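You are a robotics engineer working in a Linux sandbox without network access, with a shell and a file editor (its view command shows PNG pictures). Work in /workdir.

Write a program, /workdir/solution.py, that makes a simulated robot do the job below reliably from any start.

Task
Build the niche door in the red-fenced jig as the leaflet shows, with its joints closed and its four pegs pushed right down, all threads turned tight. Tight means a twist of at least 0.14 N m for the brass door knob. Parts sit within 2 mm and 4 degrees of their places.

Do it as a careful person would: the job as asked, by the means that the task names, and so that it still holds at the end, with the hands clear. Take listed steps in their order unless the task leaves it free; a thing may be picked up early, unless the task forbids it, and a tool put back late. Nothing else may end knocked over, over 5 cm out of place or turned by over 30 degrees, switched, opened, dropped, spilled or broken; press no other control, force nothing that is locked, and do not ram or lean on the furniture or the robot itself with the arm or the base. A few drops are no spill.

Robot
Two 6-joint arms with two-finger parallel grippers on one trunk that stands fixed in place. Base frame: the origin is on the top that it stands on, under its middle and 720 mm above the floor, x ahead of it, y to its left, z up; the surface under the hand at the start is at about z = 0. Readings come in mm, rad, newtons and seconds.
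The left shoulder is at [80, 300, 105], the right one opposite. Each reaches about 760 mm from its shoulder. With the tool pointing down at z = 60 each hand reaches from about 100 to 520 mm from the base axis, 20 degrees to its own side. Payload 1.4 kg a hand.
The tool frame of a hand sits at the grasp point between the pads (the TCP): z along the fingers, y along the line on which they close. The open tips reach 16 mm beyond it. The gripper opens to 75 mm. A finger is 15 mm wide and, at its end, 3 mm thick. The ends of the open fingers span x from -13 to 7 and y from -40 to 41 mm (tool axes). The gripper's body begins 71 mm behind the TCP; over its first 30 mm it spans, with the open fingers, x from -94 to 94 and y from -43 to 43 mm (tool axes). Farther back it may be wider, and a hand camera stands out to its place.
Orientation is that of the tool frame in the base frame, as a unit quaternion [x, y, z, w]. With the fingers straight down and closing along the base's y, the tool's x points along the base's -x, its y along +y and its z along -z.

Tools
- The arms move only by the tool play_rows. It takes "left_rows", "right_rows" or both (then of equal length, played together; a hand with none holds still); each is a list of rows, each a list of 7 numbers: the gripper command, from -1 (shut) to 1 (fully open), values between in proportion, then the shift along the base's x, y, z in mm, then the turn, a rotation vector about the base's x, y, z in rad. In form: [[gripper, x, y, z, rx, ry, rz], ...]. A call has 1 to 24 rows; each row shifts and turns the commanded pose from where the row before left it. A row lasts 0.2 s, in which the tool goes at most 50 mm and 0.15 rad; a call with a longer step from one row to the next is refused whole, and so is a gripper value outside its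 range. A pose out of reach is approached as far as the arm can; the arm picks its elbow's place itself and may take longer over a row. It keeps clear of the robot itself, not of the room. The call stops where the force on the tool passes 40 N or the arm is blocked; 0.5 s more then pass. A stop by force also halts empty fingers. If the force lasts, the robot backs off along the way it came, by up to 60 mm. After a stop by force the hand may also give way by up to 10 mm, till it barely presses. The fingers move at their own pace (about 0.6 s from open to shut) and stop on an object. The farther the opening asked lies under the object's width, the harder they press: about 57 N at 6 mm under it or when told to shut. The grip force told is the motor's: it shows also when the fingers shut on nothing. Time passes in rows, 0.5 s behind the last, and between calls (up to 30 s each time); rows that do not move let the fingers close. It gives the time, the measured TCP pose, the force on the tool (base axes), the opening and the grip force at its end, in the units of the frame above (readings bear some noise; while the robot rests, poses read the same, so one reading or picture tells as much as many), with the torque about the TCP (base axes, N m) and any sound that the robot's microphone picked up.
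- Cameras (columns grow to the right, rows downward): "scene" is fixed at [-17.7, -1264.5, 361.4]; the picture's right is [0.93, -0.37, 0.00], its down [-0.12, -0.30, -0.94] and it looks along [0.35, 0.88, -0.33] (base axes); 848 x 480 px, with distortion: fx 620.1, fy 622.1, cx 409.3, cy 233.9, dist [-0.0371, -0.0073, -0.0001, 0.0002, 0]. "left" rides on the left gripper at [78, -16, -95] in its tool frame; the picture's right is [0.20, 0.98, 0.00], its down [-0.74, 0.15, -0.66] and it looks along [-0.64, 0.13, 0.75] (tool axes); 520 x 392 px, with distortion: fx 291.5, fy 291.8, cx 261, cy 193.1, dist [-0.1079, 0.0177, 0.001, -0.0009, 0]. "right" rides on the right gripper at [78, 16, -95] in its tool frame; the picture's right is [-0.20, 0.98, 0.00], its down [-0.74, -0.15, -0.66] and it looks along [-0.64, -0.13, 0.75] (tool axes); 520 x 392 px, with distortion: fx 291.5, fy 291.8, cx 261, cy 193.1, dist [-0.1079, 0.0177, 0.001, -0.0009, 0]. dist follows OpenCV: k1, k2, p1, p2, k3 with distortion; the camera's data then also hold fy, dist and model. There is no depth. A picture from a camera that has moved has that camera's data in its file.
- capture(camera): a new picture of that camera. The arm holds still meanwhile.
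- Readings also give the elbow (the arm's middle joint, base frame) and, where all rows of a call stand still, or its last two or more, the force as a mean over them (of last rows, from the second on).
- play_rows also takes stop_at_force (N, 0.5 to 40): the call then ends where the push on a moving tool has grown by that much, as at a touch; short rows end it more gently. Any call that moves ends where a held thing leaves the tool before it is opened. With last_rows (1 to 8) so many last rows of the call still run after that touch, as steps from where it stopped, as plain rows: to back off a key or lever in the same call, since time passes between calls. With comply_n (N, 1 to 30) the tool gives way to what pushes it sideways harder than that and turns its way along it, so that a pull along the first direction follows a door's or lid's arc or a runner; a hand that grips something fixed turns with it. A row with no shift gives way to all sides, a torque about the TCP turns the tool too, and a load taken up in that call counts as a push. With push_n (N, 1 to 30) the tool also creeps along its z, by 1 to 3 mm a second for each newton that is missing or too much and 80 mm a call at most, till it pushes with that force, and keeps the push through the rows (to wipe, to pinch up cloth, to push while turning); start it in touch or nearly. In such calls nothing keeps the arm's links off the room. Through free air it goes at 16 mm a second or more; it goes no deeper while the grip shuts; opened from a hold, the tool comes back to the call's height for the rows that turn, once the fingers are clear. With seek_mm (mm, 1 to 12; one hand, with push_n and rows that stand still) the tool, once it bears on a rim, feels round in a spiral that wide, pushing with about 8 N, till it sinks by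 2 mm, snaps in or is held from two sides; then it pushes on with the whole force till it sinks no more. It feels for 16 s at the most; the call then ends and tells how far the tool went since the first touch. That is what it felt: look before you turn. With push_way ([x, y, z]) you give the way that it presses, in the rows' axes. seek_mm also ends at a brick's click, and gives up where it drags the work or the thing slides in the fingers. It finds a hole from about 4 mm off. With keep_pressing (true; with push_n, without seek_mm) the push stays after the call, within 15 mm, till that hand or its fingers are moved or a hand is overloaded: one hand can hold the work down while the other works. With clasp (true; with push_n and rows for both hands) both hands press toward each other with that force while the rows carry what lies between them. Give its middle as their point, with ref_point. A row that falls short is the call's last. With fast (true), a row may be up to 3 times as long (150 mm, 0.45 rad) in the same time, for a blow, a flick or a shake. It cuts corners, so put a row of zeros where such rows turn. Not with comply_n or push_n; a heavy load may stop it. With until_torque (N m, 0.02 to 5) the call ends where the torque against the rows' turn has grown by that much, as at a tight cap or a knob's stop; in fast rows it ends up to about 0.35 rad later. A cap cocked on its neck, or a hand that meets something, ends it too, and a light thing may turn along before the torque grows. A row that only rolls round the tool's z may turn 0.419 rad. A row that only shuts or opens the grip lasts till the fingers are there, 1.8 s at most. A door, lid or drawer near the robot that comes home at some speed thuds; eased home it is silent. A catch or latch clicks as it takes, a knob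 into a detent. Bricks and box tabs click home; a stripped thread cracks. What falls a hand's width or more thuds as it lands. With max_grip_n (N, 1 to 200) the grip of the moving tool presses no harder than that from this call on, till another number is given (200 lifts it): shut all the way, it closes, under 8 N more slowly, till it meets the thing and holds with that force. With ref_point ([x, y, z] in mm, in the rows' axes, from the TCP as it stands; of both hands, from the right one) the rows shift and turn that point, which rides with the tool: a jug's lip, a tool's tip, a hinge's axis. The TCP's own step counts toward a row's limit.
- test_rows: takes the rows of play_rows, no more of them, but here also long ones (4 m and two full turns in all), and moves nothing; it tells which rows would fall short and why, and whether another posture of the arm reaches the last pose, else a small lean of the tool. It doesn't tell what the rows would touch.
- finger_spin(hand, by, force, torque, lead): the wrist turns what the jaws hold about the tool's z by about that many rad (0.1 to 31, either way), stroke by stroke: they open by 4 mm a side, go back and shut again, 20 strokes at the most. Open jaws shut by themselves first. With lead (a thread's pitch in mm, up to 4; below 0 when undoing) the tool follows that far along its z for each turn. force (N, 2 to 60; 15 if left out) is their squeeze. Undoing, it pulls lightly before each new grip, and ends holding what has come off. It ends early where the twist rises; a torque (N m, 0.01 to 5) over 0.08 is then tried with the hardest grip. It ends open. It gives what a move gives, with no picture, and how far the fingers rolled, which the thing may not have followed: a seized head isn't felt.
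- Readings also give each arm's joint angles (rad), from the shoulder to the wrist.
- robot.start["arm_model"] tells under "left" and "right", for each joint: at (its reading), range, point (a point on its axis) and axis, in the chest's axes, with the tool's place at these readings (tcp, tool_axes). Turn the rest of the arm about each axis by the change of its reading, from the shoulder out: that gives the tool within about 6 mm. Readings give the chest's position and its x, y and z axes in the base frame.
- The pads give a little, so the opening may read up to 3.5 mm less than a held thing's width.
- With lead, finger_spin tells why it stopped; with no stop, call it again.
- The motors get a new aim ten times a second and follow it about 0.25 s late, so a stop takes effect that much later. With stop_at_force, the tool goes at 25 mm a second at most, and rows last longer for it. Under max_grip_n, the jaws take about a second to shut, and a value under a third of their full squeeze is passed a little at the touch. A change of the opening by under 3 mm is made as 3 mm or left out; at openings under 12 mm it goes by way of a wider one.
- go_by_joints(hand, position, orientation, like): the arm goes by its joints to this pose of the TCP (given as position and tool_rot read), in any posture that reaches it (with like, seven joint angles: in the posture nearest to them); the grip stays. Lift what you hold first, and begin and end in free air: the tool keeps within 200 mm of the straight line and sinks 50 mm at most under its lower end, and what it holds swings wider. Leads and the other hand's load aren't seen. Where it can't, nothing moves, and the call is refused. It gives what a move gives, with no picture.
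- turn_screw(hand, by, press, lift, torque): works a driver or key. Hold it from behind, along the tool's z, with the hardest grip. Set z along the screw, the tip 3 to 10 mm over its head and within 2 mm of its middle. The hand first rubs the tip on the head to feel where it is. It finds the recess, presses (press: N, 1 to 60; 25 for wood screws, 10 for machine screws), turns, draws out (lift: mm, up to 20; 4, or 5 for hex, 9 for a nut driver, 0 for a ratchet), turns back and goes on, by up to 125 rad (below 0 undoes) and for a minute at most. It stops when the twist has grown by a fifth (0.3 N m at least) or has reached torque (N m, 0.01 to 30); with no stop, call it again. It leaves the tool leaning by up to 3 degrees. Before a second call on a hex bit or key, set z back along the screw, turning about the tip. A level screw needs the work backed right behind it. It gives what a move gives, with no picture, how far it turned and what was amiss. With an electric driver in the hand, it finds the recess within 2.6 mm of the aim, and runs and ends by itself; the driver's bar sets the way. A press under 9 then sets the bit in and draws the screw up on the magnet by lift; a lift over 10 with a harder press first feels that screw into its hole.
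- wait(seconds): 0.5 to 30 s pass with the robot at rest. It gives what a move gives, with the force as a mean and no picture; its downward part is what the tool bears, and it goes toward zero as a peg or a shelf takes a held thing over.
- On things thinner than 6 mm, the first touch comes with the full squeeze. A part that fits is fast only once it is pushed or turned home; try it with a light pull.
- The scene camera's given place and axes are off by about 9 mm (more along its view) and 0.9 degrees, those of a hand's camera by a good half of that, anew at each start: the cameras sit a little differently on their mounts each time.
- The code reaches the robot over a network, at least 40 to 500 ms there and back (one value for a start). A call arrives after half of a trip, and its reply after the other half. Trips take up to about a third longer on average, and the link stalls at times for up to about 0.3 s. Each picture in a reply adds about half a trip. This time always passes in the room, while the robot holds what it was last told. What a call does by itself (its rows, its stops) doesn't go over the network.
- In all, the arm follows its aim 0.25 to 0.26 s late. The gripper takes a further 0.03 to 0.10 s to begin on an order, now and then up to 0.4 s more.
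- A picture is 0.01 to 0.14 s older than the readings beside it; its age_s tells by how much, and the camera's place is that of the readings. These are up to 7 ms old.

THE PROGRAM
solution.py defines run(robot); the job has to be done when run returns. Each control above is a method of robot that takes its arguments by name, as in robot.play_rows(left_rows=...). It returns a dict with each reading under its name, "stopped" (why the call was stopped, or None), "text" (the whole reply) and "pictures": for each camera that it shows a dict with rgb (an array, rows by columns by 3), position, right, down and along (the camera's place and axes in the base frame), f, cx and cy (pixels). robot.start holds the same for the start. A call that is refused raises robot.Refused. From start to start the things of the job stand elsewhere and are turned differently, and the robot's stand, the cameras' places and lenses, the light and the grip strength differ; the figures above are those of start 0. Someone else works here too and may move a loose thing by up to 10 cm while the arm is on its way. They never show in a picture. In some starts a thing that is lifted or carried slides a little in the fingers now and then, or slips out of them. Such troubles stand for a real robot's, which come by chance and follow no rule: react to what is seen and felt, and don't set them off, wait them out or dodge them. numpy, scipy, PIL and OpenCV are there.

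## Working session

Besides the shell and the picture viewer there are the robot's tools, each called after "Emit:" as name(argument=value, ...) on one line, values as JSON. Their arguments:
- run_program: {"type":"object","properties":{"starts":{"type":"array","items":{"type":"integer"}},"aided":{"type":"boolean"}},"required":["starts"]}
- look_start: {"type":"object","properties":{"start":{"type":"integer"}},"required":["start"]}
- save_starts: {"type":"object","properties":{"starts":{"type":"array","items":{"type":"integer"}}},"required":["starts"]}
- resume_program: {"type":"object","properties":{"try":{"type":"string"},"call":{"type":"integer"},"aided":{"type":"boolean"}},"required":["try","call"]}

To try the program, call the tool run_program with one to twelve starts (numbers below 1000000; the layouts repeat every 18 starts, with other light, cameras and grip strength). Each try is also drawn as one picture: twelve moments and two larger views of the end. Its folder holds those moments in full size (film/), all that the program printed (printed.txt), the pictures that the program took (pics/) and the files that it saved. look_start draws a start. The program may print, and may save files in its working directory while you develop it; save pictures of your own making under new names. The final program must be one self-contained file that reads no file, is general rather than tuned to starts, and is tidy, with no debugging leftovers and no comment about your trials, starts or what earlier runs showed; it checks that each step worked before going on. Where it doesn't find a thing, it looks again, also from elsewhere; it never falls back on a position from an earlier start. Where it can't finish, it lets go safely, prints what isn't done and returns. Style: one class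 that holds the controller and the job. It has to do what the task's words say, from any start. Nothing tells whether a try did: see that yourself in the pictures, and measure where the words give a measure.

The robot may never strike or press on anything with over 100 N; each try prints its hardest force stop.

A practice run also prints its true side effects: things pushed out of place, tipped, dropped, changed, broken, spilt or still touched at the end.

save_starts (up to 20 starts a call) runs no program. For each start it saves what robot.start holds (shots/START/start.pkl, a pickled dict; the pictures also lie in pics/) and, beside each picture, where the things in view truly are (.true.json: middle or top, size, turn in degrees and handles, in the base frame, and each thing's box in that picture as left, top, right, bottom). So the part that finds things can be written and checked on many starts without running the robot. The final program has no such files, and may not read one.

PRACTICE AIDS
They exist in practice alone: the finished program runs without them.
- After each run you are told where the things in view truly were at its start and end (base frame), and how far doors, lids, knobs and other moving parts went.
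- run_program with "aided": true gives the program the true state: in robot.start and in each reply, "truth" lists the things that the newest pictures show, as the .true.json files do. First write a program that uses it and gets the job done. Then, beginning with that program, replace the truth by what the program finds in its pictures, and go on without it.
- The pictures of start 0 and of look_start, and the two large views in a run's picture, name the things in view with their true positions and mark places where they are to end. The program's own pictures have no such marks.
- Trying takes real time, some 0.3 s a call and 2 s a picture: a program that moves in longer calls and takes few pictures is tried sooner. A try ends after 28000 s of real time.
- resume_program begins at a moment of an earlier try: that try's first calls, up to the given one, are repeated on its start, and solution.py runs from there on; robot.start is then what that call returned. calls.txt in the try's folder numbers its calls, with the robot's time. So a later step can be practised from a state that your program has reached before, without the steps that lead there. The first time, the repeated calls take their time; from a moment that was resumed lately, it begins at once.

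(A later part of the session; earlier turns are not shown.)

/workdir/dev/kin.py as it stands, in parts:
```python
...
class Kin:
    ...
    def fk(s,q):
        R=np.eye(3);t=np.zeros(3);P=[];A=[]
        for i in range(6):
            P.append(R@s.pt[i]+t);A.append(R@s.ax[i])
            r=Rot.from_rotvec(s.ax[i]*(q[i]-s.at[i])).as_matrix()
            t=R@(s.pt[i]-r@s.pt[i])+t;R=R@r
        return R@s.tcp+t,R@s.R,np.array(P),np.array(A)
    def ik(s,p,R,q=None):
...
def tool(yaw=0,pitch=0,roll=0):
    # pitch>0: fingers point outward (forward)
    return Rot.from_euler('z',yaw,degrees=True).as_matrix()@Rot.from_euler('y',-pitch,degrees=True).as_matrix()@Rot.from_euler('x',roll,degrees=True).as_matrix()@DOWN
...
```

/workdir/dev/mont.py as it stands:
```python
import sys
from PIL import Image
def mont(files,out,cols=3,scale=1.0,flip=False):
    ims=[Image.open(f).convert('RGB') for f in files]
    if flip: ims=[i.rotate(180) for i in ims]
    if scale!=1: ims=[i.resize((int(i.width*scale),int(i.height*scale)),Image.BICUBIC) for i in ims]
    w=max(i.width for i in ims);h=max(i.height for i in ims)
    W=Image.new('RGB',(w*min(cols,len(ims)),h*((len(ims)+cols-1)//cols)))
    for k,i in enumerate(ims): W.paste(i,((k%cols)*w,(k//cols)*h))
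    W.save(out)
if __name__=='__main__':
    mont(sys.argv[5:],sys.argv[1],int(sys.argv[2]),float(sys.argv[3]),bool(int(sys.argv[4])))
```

View /workdir/out/b.png

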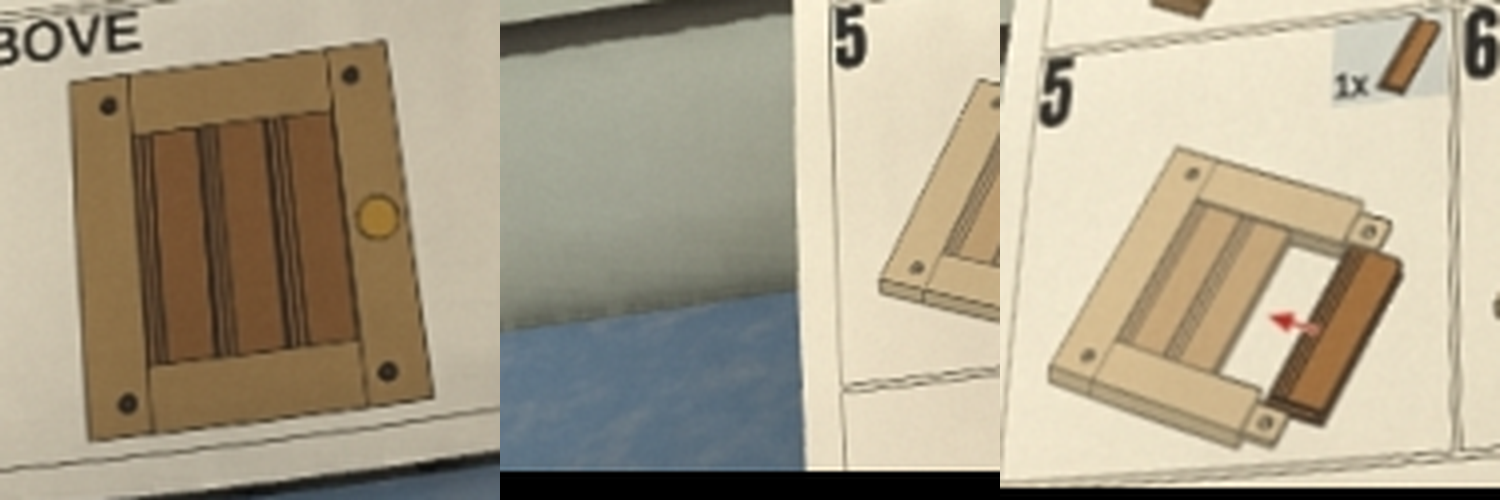

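View /workdir/out/a.png

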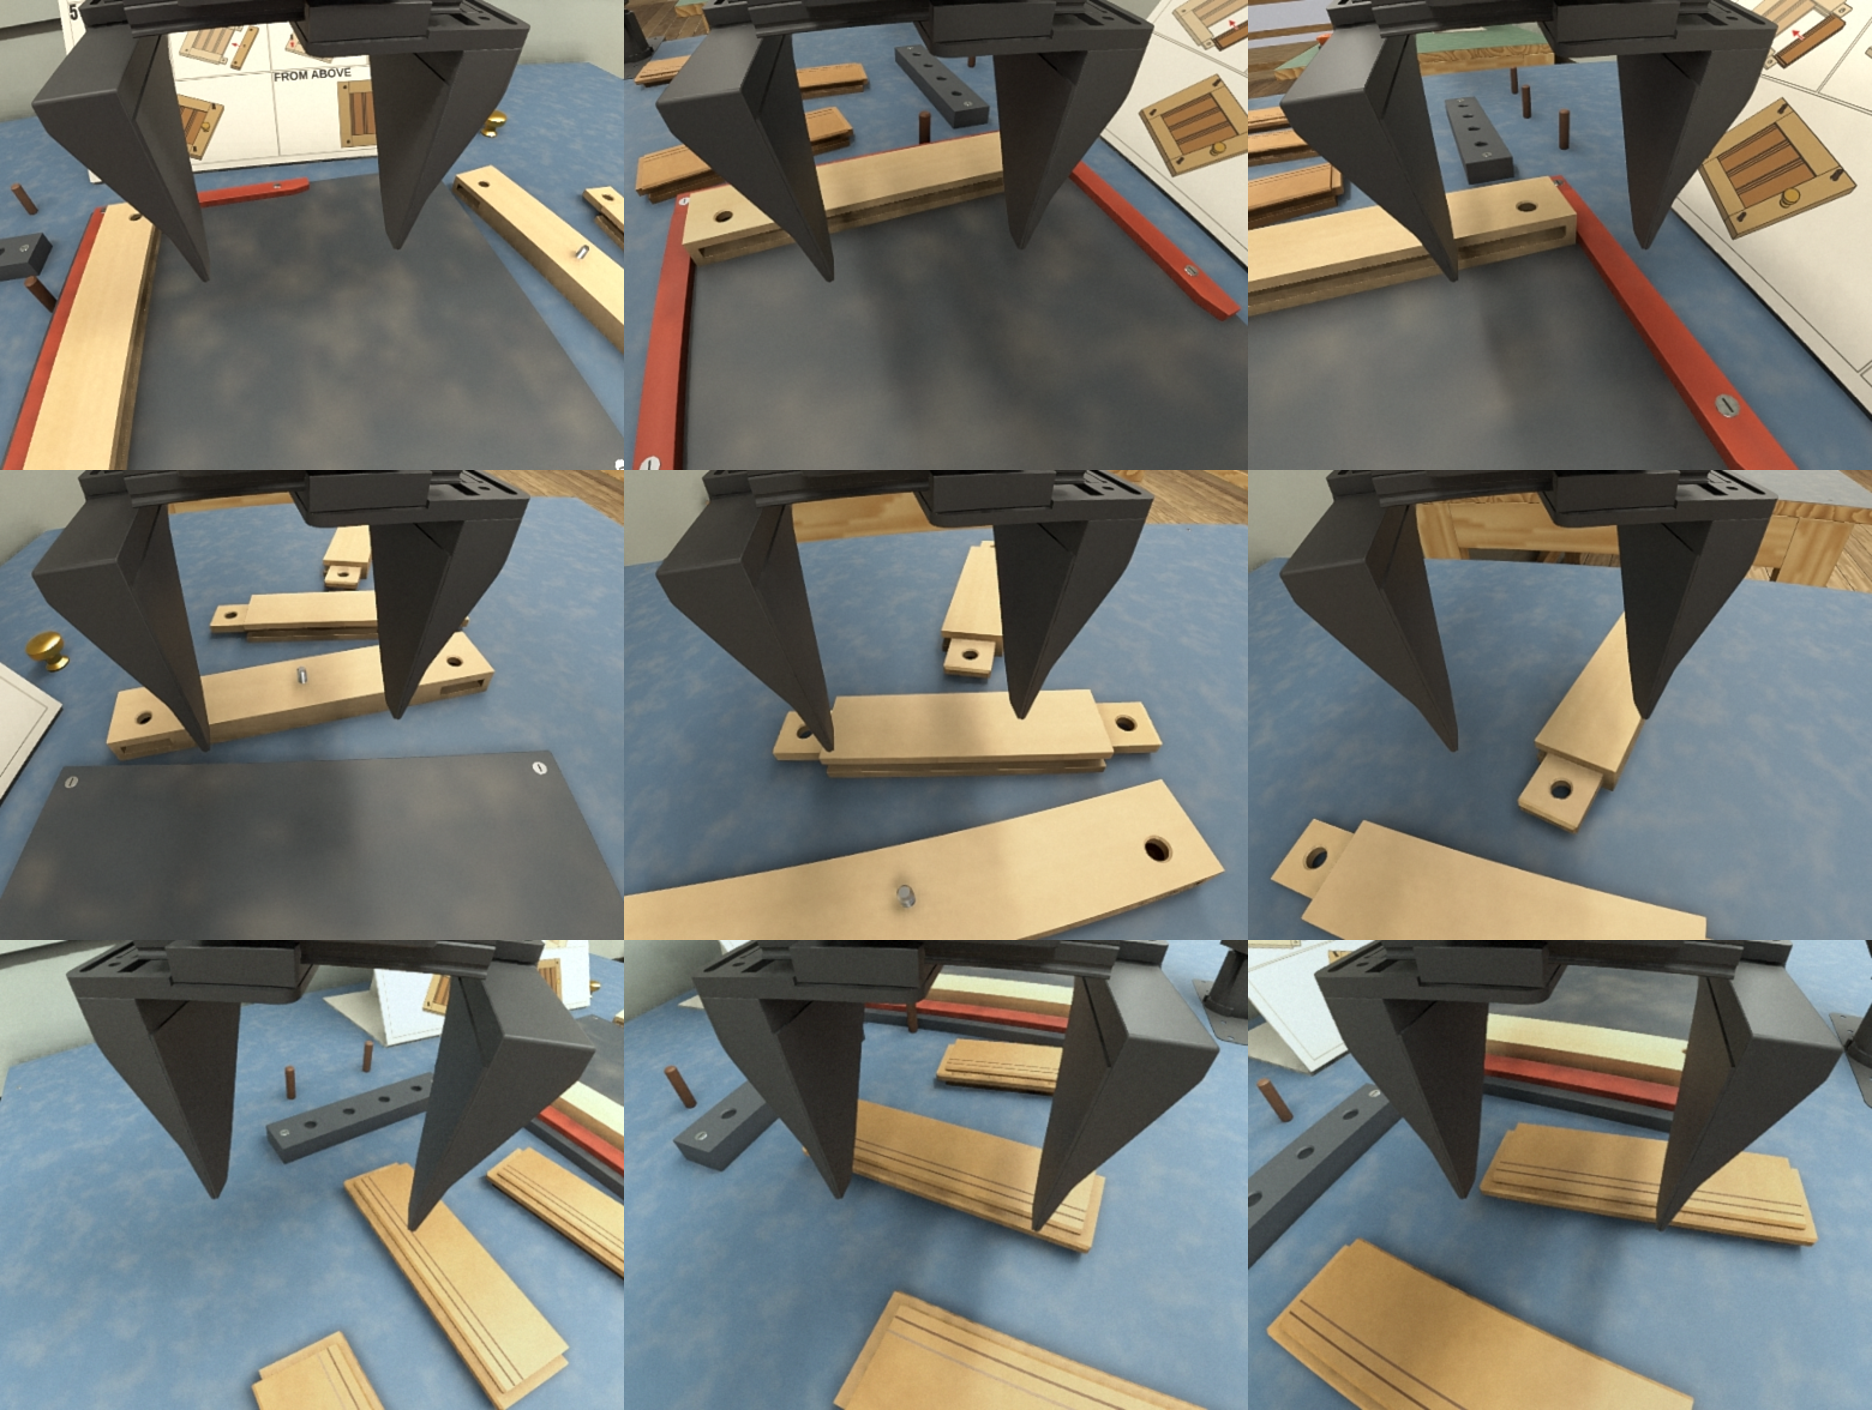

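```bash
cd /workdir
cat > dev/bot.py <<'E'
import numpy as np,pickle,time,os
from scipy.spatial.transform import Rotation as Rot
from kin import Kin,tool
np.set_printoptions(precision=2,suppress=True,linewidth=170)
class Bot:
    def __init__(s,robot):
        s.robot=robot;s.r=robot.start;s.n=0;s.g={'left':1,'right':1}
        s.kin={h:Kin(robot.start['arm_model'][h]) for h in('left','right')} if 'arm_model' in robot.start else None
        s.log=[]
        pickle.dump(dict(robot.start),open('start.pkl','wb'))
    def pose(s,h):
        return np.array(s.r[h+'_position']),Rot.from_quat(s.r[h+'_tool_rot']).as_matrix()
    def q(s,h): return np.array(s.r[h+'_joint angles'])[[0,1,3,4,5,6]]
    def rows(s,h,rows,**k):
        s.r=s.robot.play_rows(**{h+'_rows':[list(map(float,r)) for r in rows]},**k);s.g[h]=rows[-1][0]
        return s.r
    def step(s,h,d=(0,0,0),w=(0,0,0),n=1,g=None,hold=0,**k):
        g=s.g[h] if g is None else g
        return s.rows(h,[[g,*(np.array(d)/n),*(np.array(w)/n)]]*n+[[g,0,0,0,0,0,0]]*hold,**k)
    def move(s,h,p,R,g=None,step=30,say=False,**k):
        p0,R0=s.pose(h);d=np.array(p)-p0;w=Rot.from_matrix(R@R0.T).as_rotvec()
        if s.kin and np.linalg.norm(w)>.5:
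            q0=s.q(h);q1,e=s.kin[h].ik(np.array(p,float),R)
            n=int(np.ceil(max(np.abs(q1-q0).max()/.09,np.linalg.norm(d)/step)))
            P=[s.kin[h].fk(q0+(q1-q0)*i/n)[:2] for i in range(n+1)]
            g=s.g[h] if g is None else g
            rows=[[g,*(b[0]-a[0]),*Rot.from_matrix(b[1]@a[1].T).as_rotvec()] for a,b in zip(P,P[1:])]
            for i in range(0,n,24): s.rows(h,rows[i:i+24],**k)
        else:
            n=int(max(1,np.ceil(np.linalg.norm(d)/step),np.ceil(np.linalg.norm(w)/.12)))
            s.step(h,d,w,n,g,**k)
        p1,R1=s.pose(h)
        if say or s.r['stopped']: print('move',h,np.array(p),'err',p1-p,np.degrees(Rot.from_matrix(R1@R.T).as_rotvec()),s.r['stopped'])
    def cap(s,h,tag=''):
        r=s.robot.capture(camera=h);pic=r['pictures'][h]
        pickle.dump(dict(pic=pic,hand=h,tag=tag,r={k:v for k,v in s.r.items() if k!='pictures'},truth=r.get('truth')),open(f'c{s.n:03d}.pkl','wb'));s.n+=1
        return pic
    def ok(s,h,p,R,m=.03):
        k=s.kin[h];q,e=k.ik(np.array(p,float),R)
        return e<.1 and (q>k.rng[:,0]+m).all() and (q<k.rng[:,1]-m).all()
E
cat > solution.py <<'E'
import sys
sys.path.insert(0,'/workdir/dev')
from bot import *
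def run(robot):
    b=Bot(robot)
    T=robot.start['truth'];print(type(T),str(T)[:300])
    T=T['things'] if isinstance(T,dict) else T
    y0=[t for t in T if t['name'].startswith('grooved')][0]['centre'][1]
    h='right' if y0<0 else 'left';o='left' if y0<0 else 'right'
    by=300 if h=='left' else -300
    # fingers
    for hh in (o,):
        yy=300 if hh=='left' else -300
        b.move(hh,[330,yy*1.6,100],tool(np.sign(yy)*35,0))
        for g in (1,.5,0,-.5,-1,1):
            b.step(hh,g=g,n=3);b.cap(hh,'finger');print(g,b.r[hh+'_grip_width'])
    # small steps
    b.move(h,[330,y0-100,90],tool(0,0))
    for ax in range(3):
        for size,n in ((1,6),(-1,8),(3,3),(-3,3)):
            out=[]
            for i in range(n):
                p0=b.pose(h)[0];d=np.zeros(3);d[ax]=size;b.step(h,d);out.append(b.pose(h)[0]-p0)
            print('ax',ax,size,' '.join(str(np.round(o,1)) for o in out))
    rng=np.random.default_rng(1);n=0
    while n<30:
        yaw=rng.uniform(-110,130) if h=='right' else rng.uniform(-130,110)
        p=np.array([rng.uniform(220,460),y0+rng.uniform(-260,40),rng.uniform(65,150)])
        R=tool(yaw,rng.uniform(-20,25),rng.uniform(-10,10))
        c=p+R@[78,0,-95];a=R@[-.45,0,.89];hit=c-a*c[2]/a[2]
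        if not b.ok(h,p,R,.08) or abs(hit[0]-340)>90 or not -110<hit[1]-y0<40: continue
        b.move(h,p,R);b.cap(h,'jig');n+=1
E
```

```text
(no output)
```

Emit:
run_program(starts=[0,2,3,6], aided=true)

```text
start 0: the program crashed; ended at 123 s after 98 calls; force stops 0; side effects: none; picture: runs/004_start0/film.png
truly, at the start (base frame, mm): studded door stile middle [337.0, -512.0, 15.0], turned -79.0 degrees; door rail middle [310.0, -600.0, 10.0], turned -2.0 degrees; door rail middle [280.0, -754.0, 10.0], turned -103.0 degrees; beadboard slat middle [243.0, -61.0, 8.0], turned -82.0 degrees; beadboard slat middle [284.0, 61.0, 8.0], turned -94.0 degrees; beadboard slat middle [192.0, 174.0, 8.0], turned 88.0 degrees; walnut peg middle [522.0, 174.0, 18.0], turned -54.0 degrees; walnut peg middle [383.0, -108.0, 18.0], turned -110.0 degrees; walnut peg middle [508.0, 61.0, 18.0], turned -119.0 degrees; walnut peg middle [516.0, -39.0, 18.0], turned 147.0 degrees; brass door knob middle [555.0, -568.0, 14.0], turned -93.0 degrees; grooved door stile middle [340.0, -167.0, 22.0], turned -90.0 degrees; leaflet middle [630.0, -311.0, 133.0], turned -94.0 degrees
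truly, at the end (base frame, mm): studded door stile middle [337.0, -512.0, 15.0], turned -79.0 degrees; door rail middle [310.0, -600.0, 10.0], turned -2.0 degrees; door rail middle [280.0, -754.0, 10.0], turned -103.0 degrees; beadboard slat middle [243.0, -61.0, 8.0], turned -82.0 degrees; beadboard slat middle [284.0, 61.0, 8.0], turned -94.0 degrees; beadboard slat middle [192.0, 174.0, 8.0], turned 88.0 degrees; walnut peg middle [522.0, 174.0, 18.0], turned -54.0 degrees; walnut peg middle [383.0, -108.0, 18.0], turned -110.0 degrees; walnut peg middle [508.0, 61.0, 18.0], turned -119.0 degrees; walnut peg middle [516.0, -39.0, 18.0], turned 147.0 degrees; brass door knob middle [555.0, -568.0, 14.0], turned -93.0 degrees; grooved door stile middle [340.0, -167.0, 22.0], turned -90.0 degrees; leaflet middle [630.0, -311.0, 133.0], turned -94.0 degrees
<class 'list'> [{'name': 'studded door stile', 'centre': [337.0, -512.0, 15.0], 'size': [45.0, 250.0, 30.0], 'yaw': -79.0, 'tilt': 0, 'foot_top_z': [0.0, 30.0]}, {'name': 'door rail', 'centre': [310.0, -600.0, 10.0], 'size': [214.0, 45.0, 19.0], 'yaw': -2.0, 'tilt': 0, 'foot_top_z': [0.0, 19.0]}, {'name': 'door ra
1 75.0
0.5 56.1
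0 38.1
-0.5 18.9
-1 0.0
1 75.0
ax 0 1 [ 0.  -0.9  0.1] [ 0.4 -0.5 -0.1] [0.4 0.1 0.1] [ 1.7 -0.4  0.1] [ 1.6 -0.1 -0.7] [1.1 0.  1.3]
ax 0 -1 [ 0.1 -0.5  0. ] [-0.6  0.  -0.4] [-1.4  0.1 -0.5] [-1.2 -0.3  0.4] [-1.5  0.4 -0.4] [-0.4 -1.   0.4] [-1.8  0.3 -0.7] [-0.1  0.  -0.1]
ax 0 3 [ 0.5 -0.2  0. ] [3.6 0.7 0.3] [ 3.  -0.7  0.5]
ax 0 -3 [-0.9 -0.2 -0.6] [-3.5 -0.4 -0.5] [-3.1 -0.2  0.4]
ax 1 1 [-0.6  0.4 -0.9] [-0.1  0.5  0.1] [0.5 0.3 0.1] [-0.4  1.8 -0.1] [0.  0.3 0. ] [-0.5  1.7  0.3]
ax 1 -1 [ 0.  -0.1  0.1] [ 0.1 -0.4  0. ] [ 0.4 -0.7  0. ] [ 0.  -0.5  0.1] [ 0.2 -1.1  0.1] [ 0.1 -1.   0.1] [ 0.1 -1.   0. ] [0. 0. 0.]
ax 1 3 [-0.1  1.1 -0.2] [0.  2.7 0.3] [-0.3  3.6  0.2]
ax 1 -3 [-0.1 -1.9 -0.3] [ 0.2 -2.5  0. ] [ 0.1 -3.4  0.3]
ax 2 1 [-0.1  0.1  0. ] [-0.5 -0.2  0.4] [0.1 0.4 1.4] [ 0.3 -0.6  0.4] [-0.6  0.1  0.8] [ 1.6 -0.6  1.9]
ax 2 -1 [-0.1  0.1  0. ] [ 0.1  0.  -0.3] [-0.3  0.2 -1. ] [-0.7 -0.5 -1.6] [ 0.5  0.2 -0.6] [ 0.4  0.1 -0.1] [-0.4 -0.2 -1.2] [ 0.1 -0.5 -0.3]
ax 2 3 [-0.6  0.1  0.4] [ 0.4 -0.2  2.9] [-0.8  0.1  1.3]
ax 2 -3 [ 0.4  0.  -0.6] [ 1.   0.4 -1.9] [ 0.2 -0.8 -2.1]
Traceback (most recent call last):
  File "solution.py", line 32, in run
    b.move(h,p,R);b.cap(h,'jig');n+=1
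    ~~~~~~^^^^^^^
  File "/workdir/dev/bot.py", line 28, in move
    for i in range(0,n,24): s.rows(h,rows[i:i+24],**k)
                            ~~~~~~^^^^^^^^^^^^^^^^^^^^
  File "/workdir/dev/bot.py", line 15, in rows
    s.r=s.robot.play_rows(**{h+'_rows':[list(map(float,r)) for r in rows]},**k);s.g[h]=rows[-1][0]
        ~~~~~~~~~~~~~~~~~^^^^^^^^^^^^^^^^^^^^^^^^^^^^^^^^^^^^^^^^^^^^^^^^^^^^^^
Refused: row 8 steps farther than a row can; nothing moved

start 2: the program crashed; ended at 172 s after 129 calls; force stops 0; side effects: none; picture: runs/004_start2/film.png
truly, at the start (base frame, mm): studded door stile middle [240.0, -141.0, 15.0], turned -86.0 degrees; door rail middle [344.0, -229.0, 10.0], turned 6.0 degrees; door rail middle [343.0, -370.0, 10.0], turned 30.0 degrees; beadboard slat middle [311.0, 326.0, 8.0], turned -82.0 degrees; beadboard slat middle [191.0, 435.0, 8.0], turned -105.0 degrees; beadboard slat middle [241.0, 635.0, 8.0], turned 47.0 degrees; walnut peg middle [489.0, 517.0, 18.0], turned -22.0 degrees; walnut peg middle [470.0, 443.0, 18.0], turned 76.0 degrees; walnut peg middle [579.0, 314.0, 18.0], turned 32.0 degrees; walnut peg middle [515.0, 317.0, 18.0], turned 107.0 degrees; brass door knob middle [516.0, -228.0, 14.0], turned -48.0 degrees; grooved door stile middle [340.0, 233.0, 22.0], turned -90.0 degrees; leaflet middle [621.0, 66.0, 133.0], turned -102.0 degrees
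truly, at the end (base frame, mm): studded door stile middle [240.0, -141.0, 15.0], turned -86.0 degrees; door rail middle [344.0, -229.0, 10.0], turned 6.0 degrees; door rail middle [343.0, -370.0, 10.0], turned 30.0 degrees; beadboard slat middle [289.0, 347.0, 8.0], turned -82.0 degrees; beadboard slat middle [191.0, 435.0, 8.0], turned -105.0 degrees; beadboard slat middle [241.0, 635.0, 8.0], turned 47.0 degrees; walnut peg middle [489.0, 517.0, 18.0], turned -22.0 degrees; walnut peg middle [470.0, 443.0, 18.0], turned 76.0 degrees; walnut peg middle [579.0, 314.0, 18.0], turned 32.0 degrees; walnut peg middle [515.0, 317.0, 18.0], turned 107.0 degrees; brass door knob middle [516.0, -228.0, 14.0], turned -48.0 degrees; grooved door stile middle [340.0, 233.0, 22.0], turned -90.0 degrees; leaflet middle [621.0, 66.0, 133.0], turned -102.0 degrees
<class 'list'> [{'name': 'studded door stile', 'centre': [240.0, -141.0, 15.0], 'size': [45.0, 250.0, 30.0], 'yaw': -86.0, 'tilt': 0, 'foot_top_z': [0.0, 30.0]}, {'name': 'door rail', 'centre': [344.0, -229.0, 10.0], 'size': [214.0, 45.0, 19.0], 'yaw': 6.0, 'tilt': 0, 'foot_top_z': [0.0, 19.0]}, {'name': 'door rai
1 74.9
0.5 56.2
0 37.8
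-0.5 19.1
-1 0.0
1 74.9
ax 0 1 [ 2.6  0.7 -0.8] [ 0.  -0.2 -0.3] [ 0.1 -0.1 -0.5] [ 1.8 -0.4 -0.4] [1.  0.5 0.4] [ 1.7 -0.3  0.3]
ax 0 -1 [-0.9  0.3 -0.8] [-0.8  0.6 -0.6] [-1.3 -0.2 -0.5] [-1.7  0.7  0. ] [-1.2  0.1  0.2] [-1.3  0.3  0.2] [ 0.   0.  -0.1] [-0.5 -0.1  0.2]
ax 0 3 [0.7 0.5 0.3] [ 3.9 -0.9  1.2] [ 3.1 -0.6 -0.8]
ax 0 -3 [-2.  -0.6 -0.8] [-2.8  1.9  0.2] [-3.2  0.5  0.5]
ax 1 1 [-0.7  1.1  0.2] [-0.2  0.3 -0.6] [ 0.   0.  -0.1] [-0.3  1.3 -0.6] [-0.3  0.9  0.2] [ 0.  -0.2 -0.1]
ax 1 -1 [0. 0. 0.] [-0.1 -0.2  0.3] [ 0.3 -0.8  0.2] [ 0.6 -0.1  0.5] [ 0.5 -1.6  0.4] [-0.1 -0.7 -0.1] [-0.4 -0.7 -0.2] [ 0.5 -1.4  0.1]
ax 1 3 [0.3 0.8 0.2] [ 0.2  3.4 -1.4] [ 0.   2.7 -0.5]
ax 1 -3 [-0.7 -0.9 -0.2] [-0.6 -2.4  0.5] [-0.6 -3.   0.2]
ax 2 1 [ 1.7 -0.4  1.9] [-0.2 -0.2  0.5] [-0.1 -0.5  1.1] [0.5 0.  1.6] [ 0.1 -0.2  0.9] [-0.6 -0.1  0.8]
ax 2 -1 [-0.3  0.1 -0.9] [ 0.1 -0.4  0. ] [0.7 0.4 0. ] [-1.   0.1 -2. ] [-0.3  0.  -1.3] [ 0.3 -0.1 -0.9] [-0.4 -0.5 -0.7] [ 0.5  0.  -0.4]
ax 2 3 [0.1 0.1 1.6] [-0.8 -0.3  2.1] [ 0.7 -0.1  2.8]
ax 2 -3 [ 0.3 -0.2 -1.2] [-0.4  0.7 -2.7] [-0.5 -0.3 -4.4]
Traceback (most recent call last):
  File "solution.py", line 32, in run
    b.move(h,p,R);b.cap(h,'jig');n+=1
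    ~~~~~~^^^^^^^
  File "/workdir/dev/bot.py", line 28, in move
    for i in range(0,n,24): s.rows(h,rows[i:i+24],**k)
                            ~~~~~~^^^^^^^^^^^^^^^^^^^^
  File "/workdir/dev/bot.py", line 15, in rows
    s.r=s.robot.play_rows(**{h+'_rows':[list(map(float,r)) for r in rows]},**k);s.g[h]=rows[-1][0]
        ~~~~~~~~~~~~~~~~~^^^^^^^^^^^^^^^^^^^^^^^^^^^^^^^^^^^^^^^^^^^^^^^^^^^^^^
Refused: row 1 steps farther than a row can; nothing moved

start 3: the program crashed; ended at 193 s after 135 calls; force stops 0; side effects: none; picture: runs/004_start3/film.png
truly, at the start (base frame, mm): studded door stile middle [276.0, -418.0, 15.0], turned -93.0 degrees; door rail middle [354.0, -502.0, 10.0], turned -2.0 degrees; door rail middle [224.0, -613.0, 10.0], turned -4.0 degrees; beadboard slat middle [237.0, 65.0, 8.0], turned -95.0 degrees; beadboard slat middle [212.0, 207.0, 8.0], turned 137.0 degrees; beadboard slat middle [436.0, 256.0, 8.0], turned 103.0 degrees; walnut peg middle [465.0, 179.0, 18.0], turned 77.0 degrees; walnut peg middle [379.0, 152.0, 18.0], turned -87.0 degrees; walnut peg middle [411.0, 107.0, 18.0], turned -24.0 degrees; walnut peg middle [512.0, 51.0, 18.0], turned 135.0 degrees; brass door knob middle [407.0, -649.0, 14.0], turned -68.0 degrees; grooved door stile middle [340.0, -67.0, 22.0], turned -90.0 degrees
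truly, at the end (base frame, mm): studded door stile middle [276.0, -418.0, 15.0], turned -93.0 degrees; door rail middle [354.0, -502.0, 10.0], turned -2.0 degrees; door rail middle [224.0, -613.0, 10.0], turned -4.0 degrees; beadboard slat middle [237.0, 65.0, 8.0], turned -95.0 degrees; beadboard slat middle [212.0, 207.0, 8.0], turned 137.0 degrees; beadboard slat middle [436.0, 256.0, 8.0], turned 103.0 degrees; walnut peg middle [465.0, 179.0, 18.0], turned 77.0 degrees; walnut peg middle [379.0, 152.0, 18.0], turned -87.0 degrees; walnut peg middle [411.0, 107.0, 18.0], turned -24.0 degrees; walnut peg middle [512.0, 51.0, 18.0], turned 135.0 degrees; brass door knob middle [407.0, -649.0, 14.0], turned -68.0 degrees; grooved door stile middle [340.0, -67.0, 22.0], turned -90.0 degrees; leaflet middle [657.0, -241.0, 133.0], turned -94.0 degrees
<class 'list'> [{'name': 'studded door stile', 'centre': [276.0, -418.0, 15.0], 'size': [45.0, 250.0, 30.0], 'yaw': -93.0, 'tilt': 0, 'foot_top_z': [0.0, 30.0]}, {'name': 'door rail', 'centre': [354.0, -502.0, 10.0], 'size': [214.0, 45.0, 19.0], 'yaw': -2.0, 'tilt': 0, 'foot_top_z': [0.0, 19.0]}, {'name': 'door ra
1 75.0
0.5 56.1
0 38.0
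-0.5 18.9
-1 0.0
1 75.0
ax 0 1 [-0.4 -0.5 -0.1] [0. 0. 0.] [ 0.9 -0.1  1. ] [1.1 0.4 0.4] [ 0.7  0.1 -0.5] [0.7 0.3 0.6]
ax 0 -1 [0.2 0.  0. ] [-0.9 -0.3 -0.3] [-1.1  0.2 -0.6] [-0.5 -1.2 -1. ] [-1.   0.5  0.5] [-0.4  0.   0.4] [-2.  -0.7 -0.9] [-0.6 -0.1  0.1]
ax 0 3 [1.8 0.3 1.4] [3.9 0.8 0.4] [ 2.  -0.1  0.1]
ax 0 -3 [-2.2  0.3 -1.6] [-2.4 -1.2  0.3] [-3.5  0.  -0.6]
ax 1 1 [-0.6  0.8 -0.2] [-0.4  0.8  0. ] [0.  0.1 0. ] [-0.5  1.5  0.1] [0.8 1.2 1.2] [-0.3  0.9 -0.1]
ax 1 -1 [ 0.3 -0.5  0. ] [0.  0.1 0. ] [ 0.3 -0.5  0. ] [ 0.1 -0.8  0.1] [ 0.5 -0.9 -0.1] [-0.8 -1.5 -0.7] [0. 0. 0.] [ 0.2 -1.5 -0.9]
ax 1 3 [-0.5  1.2  0.1] [-0.7  2.4  0.4] [1.5 3.  1.8]
ax 1 -3 [ 0.1 -1.8 -0.5] [-0.2 -2.1 -1. ] [ 0.6 -2.3 -0.1]
ax 2 1 [-0.2 -0.2  1. ] [ 0.   0.  -0.1] [-1.   0.1  0.6] [ 0.  -1.   1.7] [-0.1 -0.3  0.8] [0.3 0.2 1.3]
ax 2 -1 [ 0.5 -0.7 -0.4] [ 0.4  0.3 -0.2] [-0.4  0.2 -0.7] [ 0.4  0.6 -0.2] [ 0.2 -0.3 -1.1] [ 0.1 -0.3 -1.2] [ 0.   0.  -0.1] [-0.2  0.1 -1.4]
ax 2 3 [-1.5  0.4  1.1] [ 0.5 -0.6  2.7] [-0.7 -0.5  1.6]
ax 2 -3 [ 0.9  1.5 -0.8] [ 0.  -0.5 -2.5] [ 0.4 -0.4 -2.5]
Traceback (most recent call last):
  File "solution.py", line 32, in run
    b.move(h,p,R);b.cap(h,'jig');n+=1
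    ~~~~~~^^^^^^^
  File "/workdir/dev/bot.py", line 28, in move
    for i in range(0,n,24): s.rows(h,rows[i:i+24],**k)
                            ~~~~~~^^^^^^^^^^^^^^^^^^^^
  File "/workdir/dev/bot.py", line 15, in rows
    s.r=s.robot.play_rows(**{h+'_rows':[list(map(float,r)) for r in rows]},**k);s.g[h]=rows[-1][0]
        ~~~~~~~~~~~~~~~~~^^^^^^^^^^^^^^^^^^^^^^^^^^^^^^^^^^^^^^^^^^^^^^^^^^^^^^
Refused: row 1 steps farther than a row can; nothing moved

start 6: the program ran to its end; ended at 173 s after 138 calls; force stops 0; side effects: none; picture: runs/004_start6/film.png
truly, at the start (base frame, mm): studded door stile middle [450.0, -155.0, 15.0], turned -89.0 degrees; door rail middle [237.0, -245.0, 10.0], turned 2.0 degrees; door rail middle [322.0, -412.0, 10.0], turned 111.0 degrees; beadboard slat middle [439.0, 553.0, 8.0], turned -165.0 degrees; beadboard slat middle [279.0, 308.0, 8.0], turned -112.0 degrees; beadboard slat middle [255.0, 529.0, 8.0], turned 20.0 degrees; walnut peg middle [489.0, 349.0, 18.0], turned -150.0 degrees; walnut peg middle [492.0, 391.0, 18.0], turned 131.0 degrees; walnut peg middle [440.0, 345.0, 24.0], turned -90.0 degrees; walnut peg middle [395.0, 243.0, 18.0], turned -17.0 degrees; brass door knob middle [385.0, -240.0, 14.0], turned -127.0 degrees; grooved door stile middle [340.0, 183.0, 22.0], turned -90.0 degrees; leaflet middle [630.0, 184.0, 133.0], turned -94.0 degrees
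truly, at the end (base frame, mm): studded door stile middle [450.0, -155.0, 15.0], turned -89.0 degrees; door rail middle [237.0, -245.0, 10.0], turned 2.0 degrees; door rail middle [322.0, -412.0, 10.0], turned 111.0 degrees; beadboard slat middle [439.0, 553.0, 8.0], turned -165.0 degrees; beadboard slat middle [279.0, 308.0, 8.0], turned -112.0 degrees; beadboard slat middle [255.0, 529.0, 8.0], turned 20.0 degrees; walnut peg middle [489.0, 349.0, 18.0], turned -150.0 degrees; walnut peg middle [492.0, 391.0, 18.0], turned 131.0 degrees; walnut peg middle [440.0, 345.0, 24.0], turned -90.0 degrees; walnut peg middle [395.0, 243.0, 18.0], turned -17.0 degrees; brass door knob middle [385.0, -240.0, 14.0], turned -127.0 degrees; grooved door stile middle [340.0, 183.0, 22.0], turned -90.0 degrees; leaflet middle [630.0, 184.0, 133.0], turned -94.0 degrees
<class 'list'> [{'name': 'studded door stile', 'centre': [450.0, -155.0, 15.0], 'size': [45.0, 250.0, 30.0], 'yaw': -89.0, 'tilt': 0, 'foot_top_z': [0.0, 30.0]}, {'name': 'door rail', 'centre': [237.0, -245.0, 10.0], 'size': [214.0, 45.0, 19.0], 'yaw': 2.0, 'tilt': 0, 'foot_top_z': [0.0, 19.0]}, {'name': 'door rai
1 74.9
0.5 56.1
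0 38.0
-0.5 19.1
-1 0.0
1 74.9
ax 0 1 [-0.1 -0.2  0.1] [1.1 0.  0.6] [-0.1 -0.1 -0.1] [ 1.1  0.1 -0.6] [ 1.  -0.2 -0.1] [1.6 0.5 0.6]
ax 0 -1 [-0.4 -0.5  0.1] [-0.5  0.3 -0.4] [-1.2  0.4 -1. ] [-1.1  0.5 -0.9] [-1.2 -0.2 -0.2] [-0.9 -0.4  1. ] [-0.9  0.3 -1.3] [-1.4 -0.1  0.2]
ax 0 3 [1.6 0.3 0.9] [ 3.2 -0.5  1. ] [ 2.4 -0.5 -0.2]
ax 0 -3 [-0.8 -0.1 -0.2] [-3.1  1.7 -1.7] [-2.4 -0.5  0.7]
ax 1 1 [-0.7  0.9 -0.4] [-0.5  0.8 -0.2] [-0.8  0.9 -0.2] [0.3 0.5 0.1] [-0.1  1.  -0.2] [-0.7 -0.1  0.7]
ax 1 -1 [ 0.4  0.6 -0.4] [-0.4 -0.5  0.1] [-0.2 -0.2  0. ] [ 1.3 -1.7  2.1] [-0.4 -0.8 -0.2] [0.  0.  0.1] [-0.9 -1.3 -0.3] [ 0.6 -1.6 -0.2]
ax 1 3 [ 0.5  1.7 -0.5] [ 0.5  2.9 -0.8] [-0.3  2.5  0. ]
ax 1 -3 [ 0.1 -1.7  0.6] [ 0.2 -1.9  0.4] [-0.1 -2.7  0.3]
ax 2 1 [ 0.  -0.7  1. ] [-0.1  0.4  0.1] [ 0.6 -0.3  1.5] [-0.5 -0.6  1.5] [-0.1  0.1  0.7] [-0.3  0.7  0.5]
ax 2 -1 [ 0.4 -0.5 -0.3] [ 0.  -0.6 -0.2] [ 0.2 -0.2 -0.5] [ 0.  -0.2 -1.3] [-0.3  0.  -1.7] [ 0.2  0.1 -0.8] [0.  0.1 0.1] [ 0.5  0.8 -1.2]
ax 2 3 [-1.2  0.2  1.2] [ 0.2 -0.3  2.5] [-0.6 -0.4  2.3]
ax 2 -3 [ 1.   0.2 -1.8] [ 0.1 -0.2 -1.8] [-0.1 -0.4 -2.3]
```

```bash
cd /workdir
cat > dev/grid.py <<'E'
import cv2,numpy as np,pickle,sys,json
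def load(f):
    if f.endswith('.pkl'): return pickle.load(open(f,'rb'))['pic']
    p=json.load(open(f[:-4]+'.json'));p['rgb']=cv2.imread(f)[:,:,::-1].copy();return p
def rectify(p,x0,x1,y0,y1,z,s=3):
    X,Y=np.meshgrid(np.arange(x1,x0,-1/s),np.arange(y1,y0,-1/s),indexing='ij')
    P=np.stack([X,Y,np.full_like(X,z)],-1)-p['position']
    c=P@np.array([p['right'],p['down'],p['along']]).T
    x,y=c[...,0]/c[...,2],c[...,1]/c[...,2];r=x*x+y*y;k=p['dist'];f=1+k[0]*r+k[1]*r*r
    u=p['f']*(x*f+2*k[2]*x*y+k[3]*(r+2*x*x))+p['cx'];v=p['fy']*(y*f+k[2]*(r+2*y*y)+2*k[3]*x*y)+p['cy']
    u[(c[...,2]<0)|(r>1.6)]=-9
    im=cv2.remap(p['rgb'],u.astype('f4'),v.astype('f4'),cv2.INTER_CUBIC)
    for x in range(int(np.ceil(x0/20)*20),int(x1),20):
        j=int((x1-x)*s);cv2.line(im,(0,j),(12,j),(255,255,0));cv2.putText(im,str(x),(14,j+4),0,.35,(255,255,0))
    for y in range(int(np.ceil(y0/20)*20),int(y1),20):
        j=int((y1-y)*s);cv2.line(im,(j,0),(j,12),(255,255,0));cv2.putText(im,str(y),(j-12,22),0,.35,(255,255,0))
    return im
E
cd dev; python3 - <<'E'
from grid import *
p=load('/workdir/shots/3/pics/000_scene.png')
cv2.imwrite('/workdir/out/a.png',rectify(p,170,510,-400,240,15,2.2)[:,:,::-1])
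from mont import mont
import glob
fs=sorted(glob.glob('/workdir/runs/004_start6/pics/*left.png'))[1:]
mont(fs[:12],'/workdir/out/b.png',4,.8,True)
E
```

```text
(no output)
```

View /workdir/out/a.png

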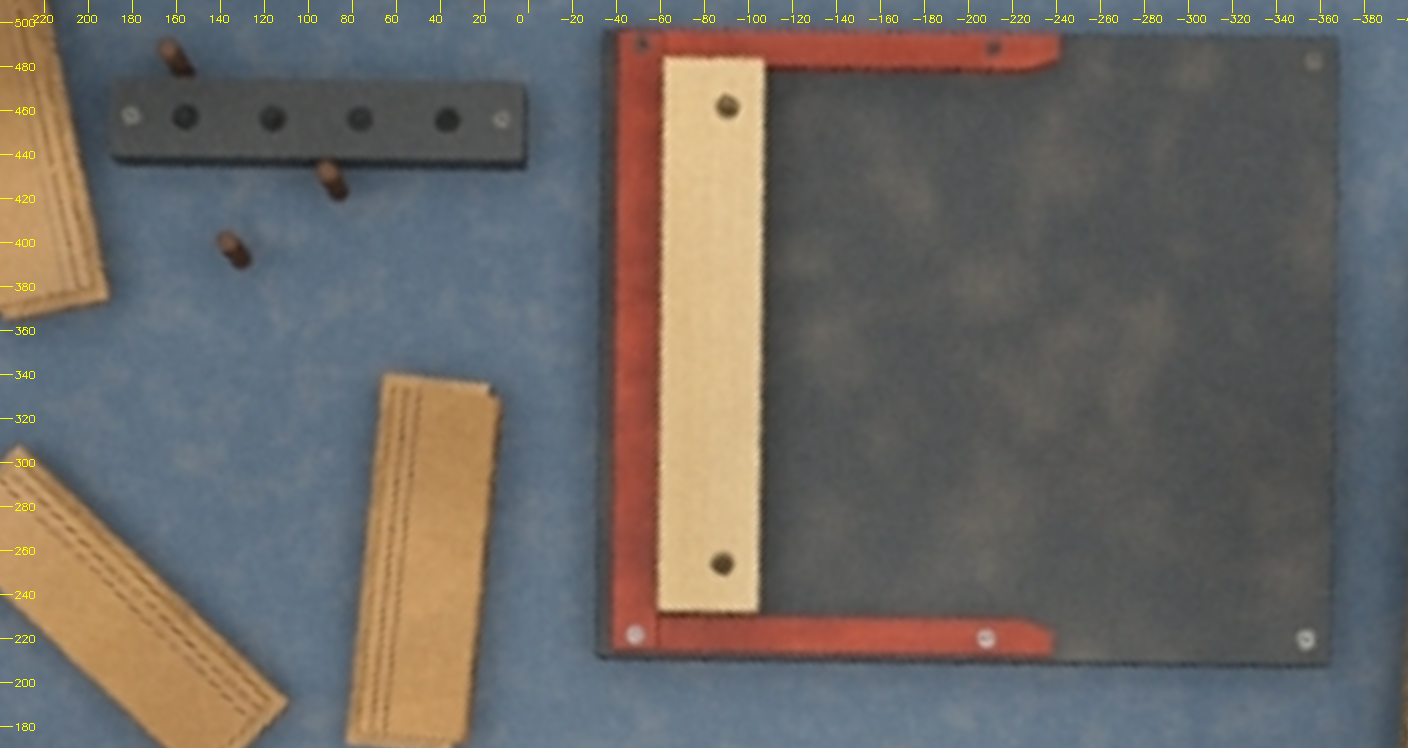

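View /workdir/out/b.png

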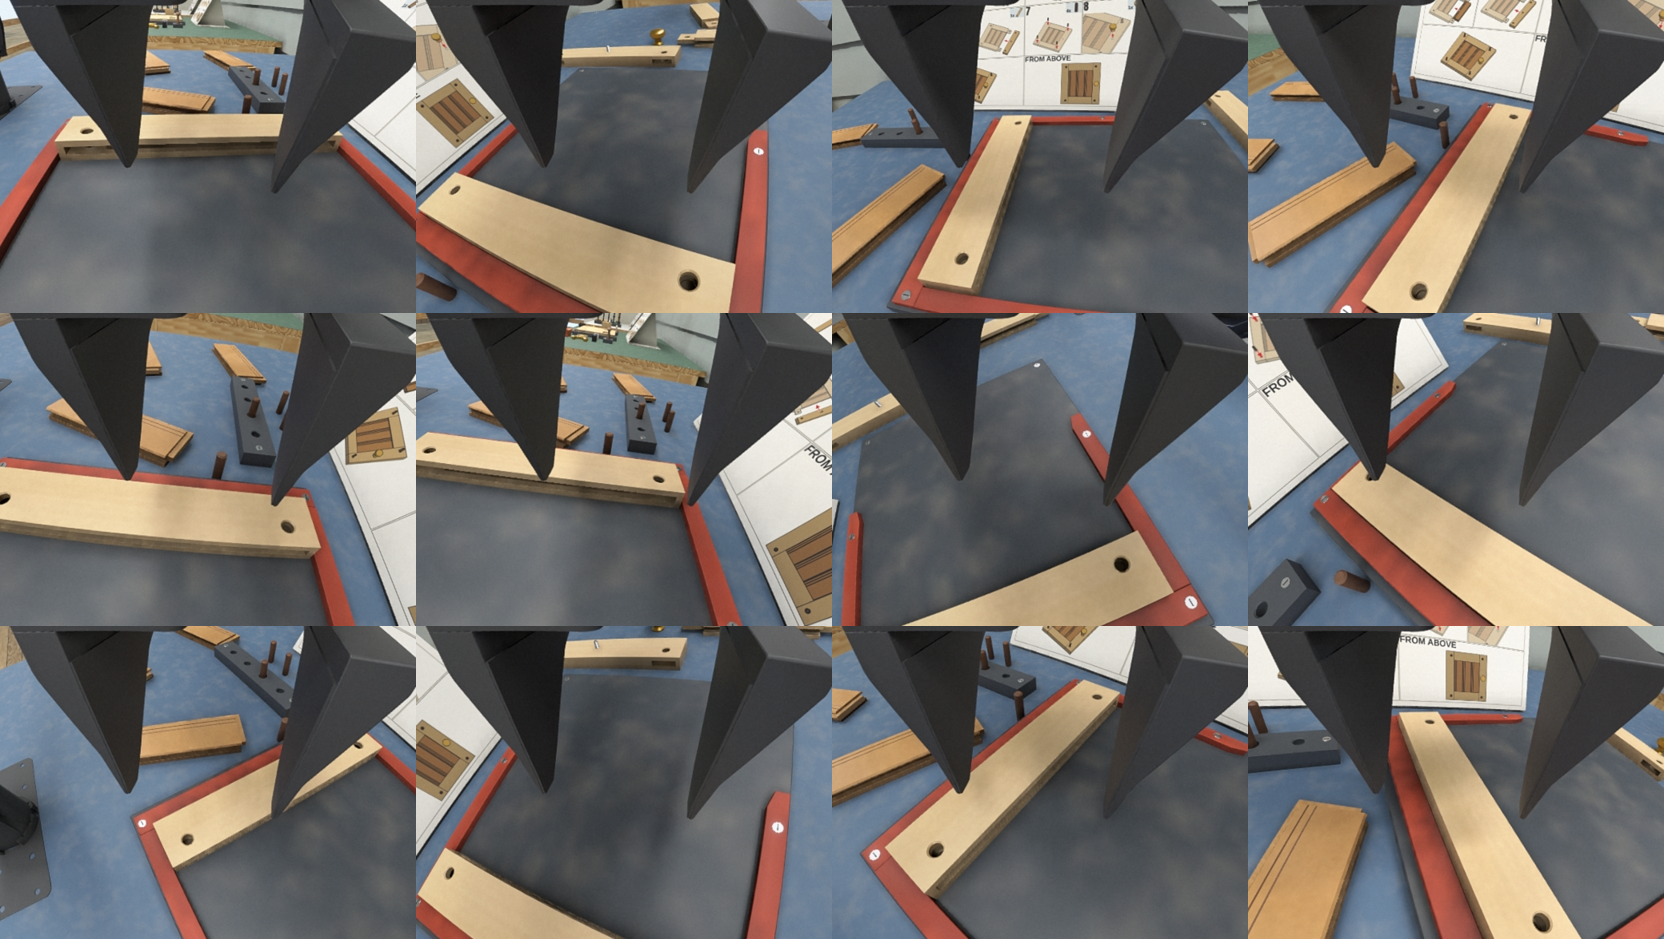

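```bash
cd /workdir/dev; python3 - <<'E'
import pickle,numpy as np
from scipy.spatial.transform import Rotation as Rot
np.set_printoptions(precision=2,suppress=True,linewidth=200)
from PIL import Image
W=Image.new('RGB',(6*300,3*226))
for s in range(18):
    d=pickle.load(open(f'/workdir/shots/{s}/start.pkl','rb'))
    for h in ('right',) if s>2 else ('left','right'):
        p=d['pictures'][h];R=Rot.from_quat(d[h+'_tool_rot']).as_matrix()
        print(s,h[0],p['rgb'].shape[:2],p['f'],p['cx'],p['cy'],p['dist'][:2],R.T@(p['position']-d[h+'_position']),R.T@p['along'],R.T@p['right'], d['pictures']['scene']['rgb'].shape[:2], np.round(d['arm_model'][h]['range'][6],2))
    W.paste(Image.fromarray(d['pictures']['left']['rgb']).rotate(180).resize((300,226)),((s%6)*300,(s//6)*226))
W.save('/workdir/out/a.png')
E
```

```text
0 l (392, 520) 291.5 261.0 193.1 [-0.11  0.02] [ 77.89 -16.98 -94.79] [-0.64  0.14  0.75] [ 0.21  0.98 -0.  ] (480, 848) [-2.06  2.06]
0 r (392, 520) 291.5 261.0 193.1 [-0.11  0.02] [ 76.26  16.78 -94.24] [-0.64 -0.13  0.75] [-0.2   0.98  0.  ] (480, 848) [-2.06  2.06]
1 l (392, 520) 291.5 261.0 193.1 [-0.11  0.02] [ 77.78 -15.48 -94.7 ] [-0.64  0.13  0.75] [0.2  0.98 0.  ] (480, 848) [-2.06  2.06]
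1 r (392, 520) 291.5 261.0 193.1 [-0.11  0.02] [ 78.73  15.84 -94.22] [-0.64 -0.13  0.75] [-0.2   0.98  0.  ] (480, 848) [-2.06  2.06]
2 l (392, 520) 291.5 261.0 193.1 [-0.11  0.02] [ 77.33 -16.3  -94.67] [-0.64  0.13  0.75] [ 0.2   0.98 -0.  ] (480, 848) [-2.06  2.06]
2 r (392, 520) 291.5 261.0 193.1 [-0.11  0.02] [ 77.81  17.35 -94.59] [-0.64 -0.13  0.75] [-0.2   0.98  0.  ] (480, 848) [-2.06  2.06]
3 r (392, 520) 291.5 261.0 193.1 [-0.11  0.02] [ 77.14  16.75 -94.31] [-0.64 -0.13  0.75] [-0.2   0.98  0.  ] (480, 848) [-2.06  2.06]
4 r (392, 520) 291.5 261.0 193.1 [-0.11  0.02] [ 77.8   15.09 -94.37] [-0.64 -0.13  0.75] [-0.2   0.98  0.  ] (480, 848) [-2.06  2.06]
5 r (392, 520) 291.5 261.0 193.1 [-0.11  0.02] [ 78.86  15.48 -94.26] [-0.64 -0.13  0.75] [-0.2   0.98  0.  ] (480, 848) [-2.06  2.06]
6 r (392, 520) 291.5 261.0 193.1 [-0.11  0.02] [ 77.96  15.38 -94.24] [-0.64 -0.13  0.75] [-0.2   0.98  0.  ] (480, 848) [-2.06  2.06]
7 r (392, 520) 291.5 261.0 193.1 [-0.11  0.02] [ 78.17  17.53 -94.11] [-0.64 -0.13  0.75] [-0.2   0.98  0.  ] (480, 848) [-2.06  2.06]
8 r (392, 520) 291.5 261.0 193.1 [-0.11  0.02] [ 76.45  15.77 -94.36] [-0.64 -0.13  0.75] [-0.2   0.98  0.  ] (480, 848) [-2.06  2.06]
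9 r (392, 520) 291.5 261.0 193.1 [-0.11  0.02] [ 77.08  16.89 -94.75] [-0.64 -0.13  0.76] [-0.2   0.98 -0.  ] (480, 848) [-2.06  2.06]
10 r (392, 520) 291.5 261.0 193.1 [-0.11  0.02] [ 76.97  16.69 -94.37] [-0.65 -0.13  0.75] [-0.2   0.98 -0.  ] (480, 848) [-2.06  2.06]
11 r (392, 520) 291.5 261.0 193.1 [-0.11  0.02] [ 79.26  15.12 -94.19] [-0.64 -0.13  0.76] [-0.2   0.98 -0.  ] (480, 848) [-2.06  2.06]
12 r (392, 520) 291.5 261.0 193.1 [-0.11  0.02] [ 78.14  17.39 -93.96] [-0.64 -0.13  0.75] [-0.2   0.98  0.  ] (480, 848) [-2.06  2.06]
13 r (392, 520) 291.5 261.0 193.1 [-0.11  0.02] [ 75.87  15.07 -92.95] [-0.64 -0.13  0.75] [-0.2   0.98  0.  ] (480, 848) [-2.06  2.06]
14 r (392, 520) 291.5 261.0 193.1 [-0.11  0.02] [ 77.49  15.46 -94.2 ] [-0.64 -0.13  0.75] [-0.2   0.98  0.  ] (480, 848) [-2.06  2.06]
15 r (392, 520) 291.5 261.0 193.1 [-0.11  0.02] [ 78.07  17.78 -94.28] [-0.64 -0.13  0.75] [-0.2   0.98  0.  ] (480, 848) [-2.06  2.06]
16 r (392, 520) 291.5 261.0 193.1 [-0.11  0.02] [ 76.61  16.69 -93.96] [-0.64 -0.13  0.75] [-0.2   0.98 -0.  ] (480, 848) [-2.06  2.06]
17 r (392, 520) 291.5 261.0 193.1 [-0.11  0.02] [ 76.74  17.43 -94.27] [-0.64 -0.13  0.75] [-0.2   0.98  0.  ] (480, 848) [-2.06  2.06]
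```

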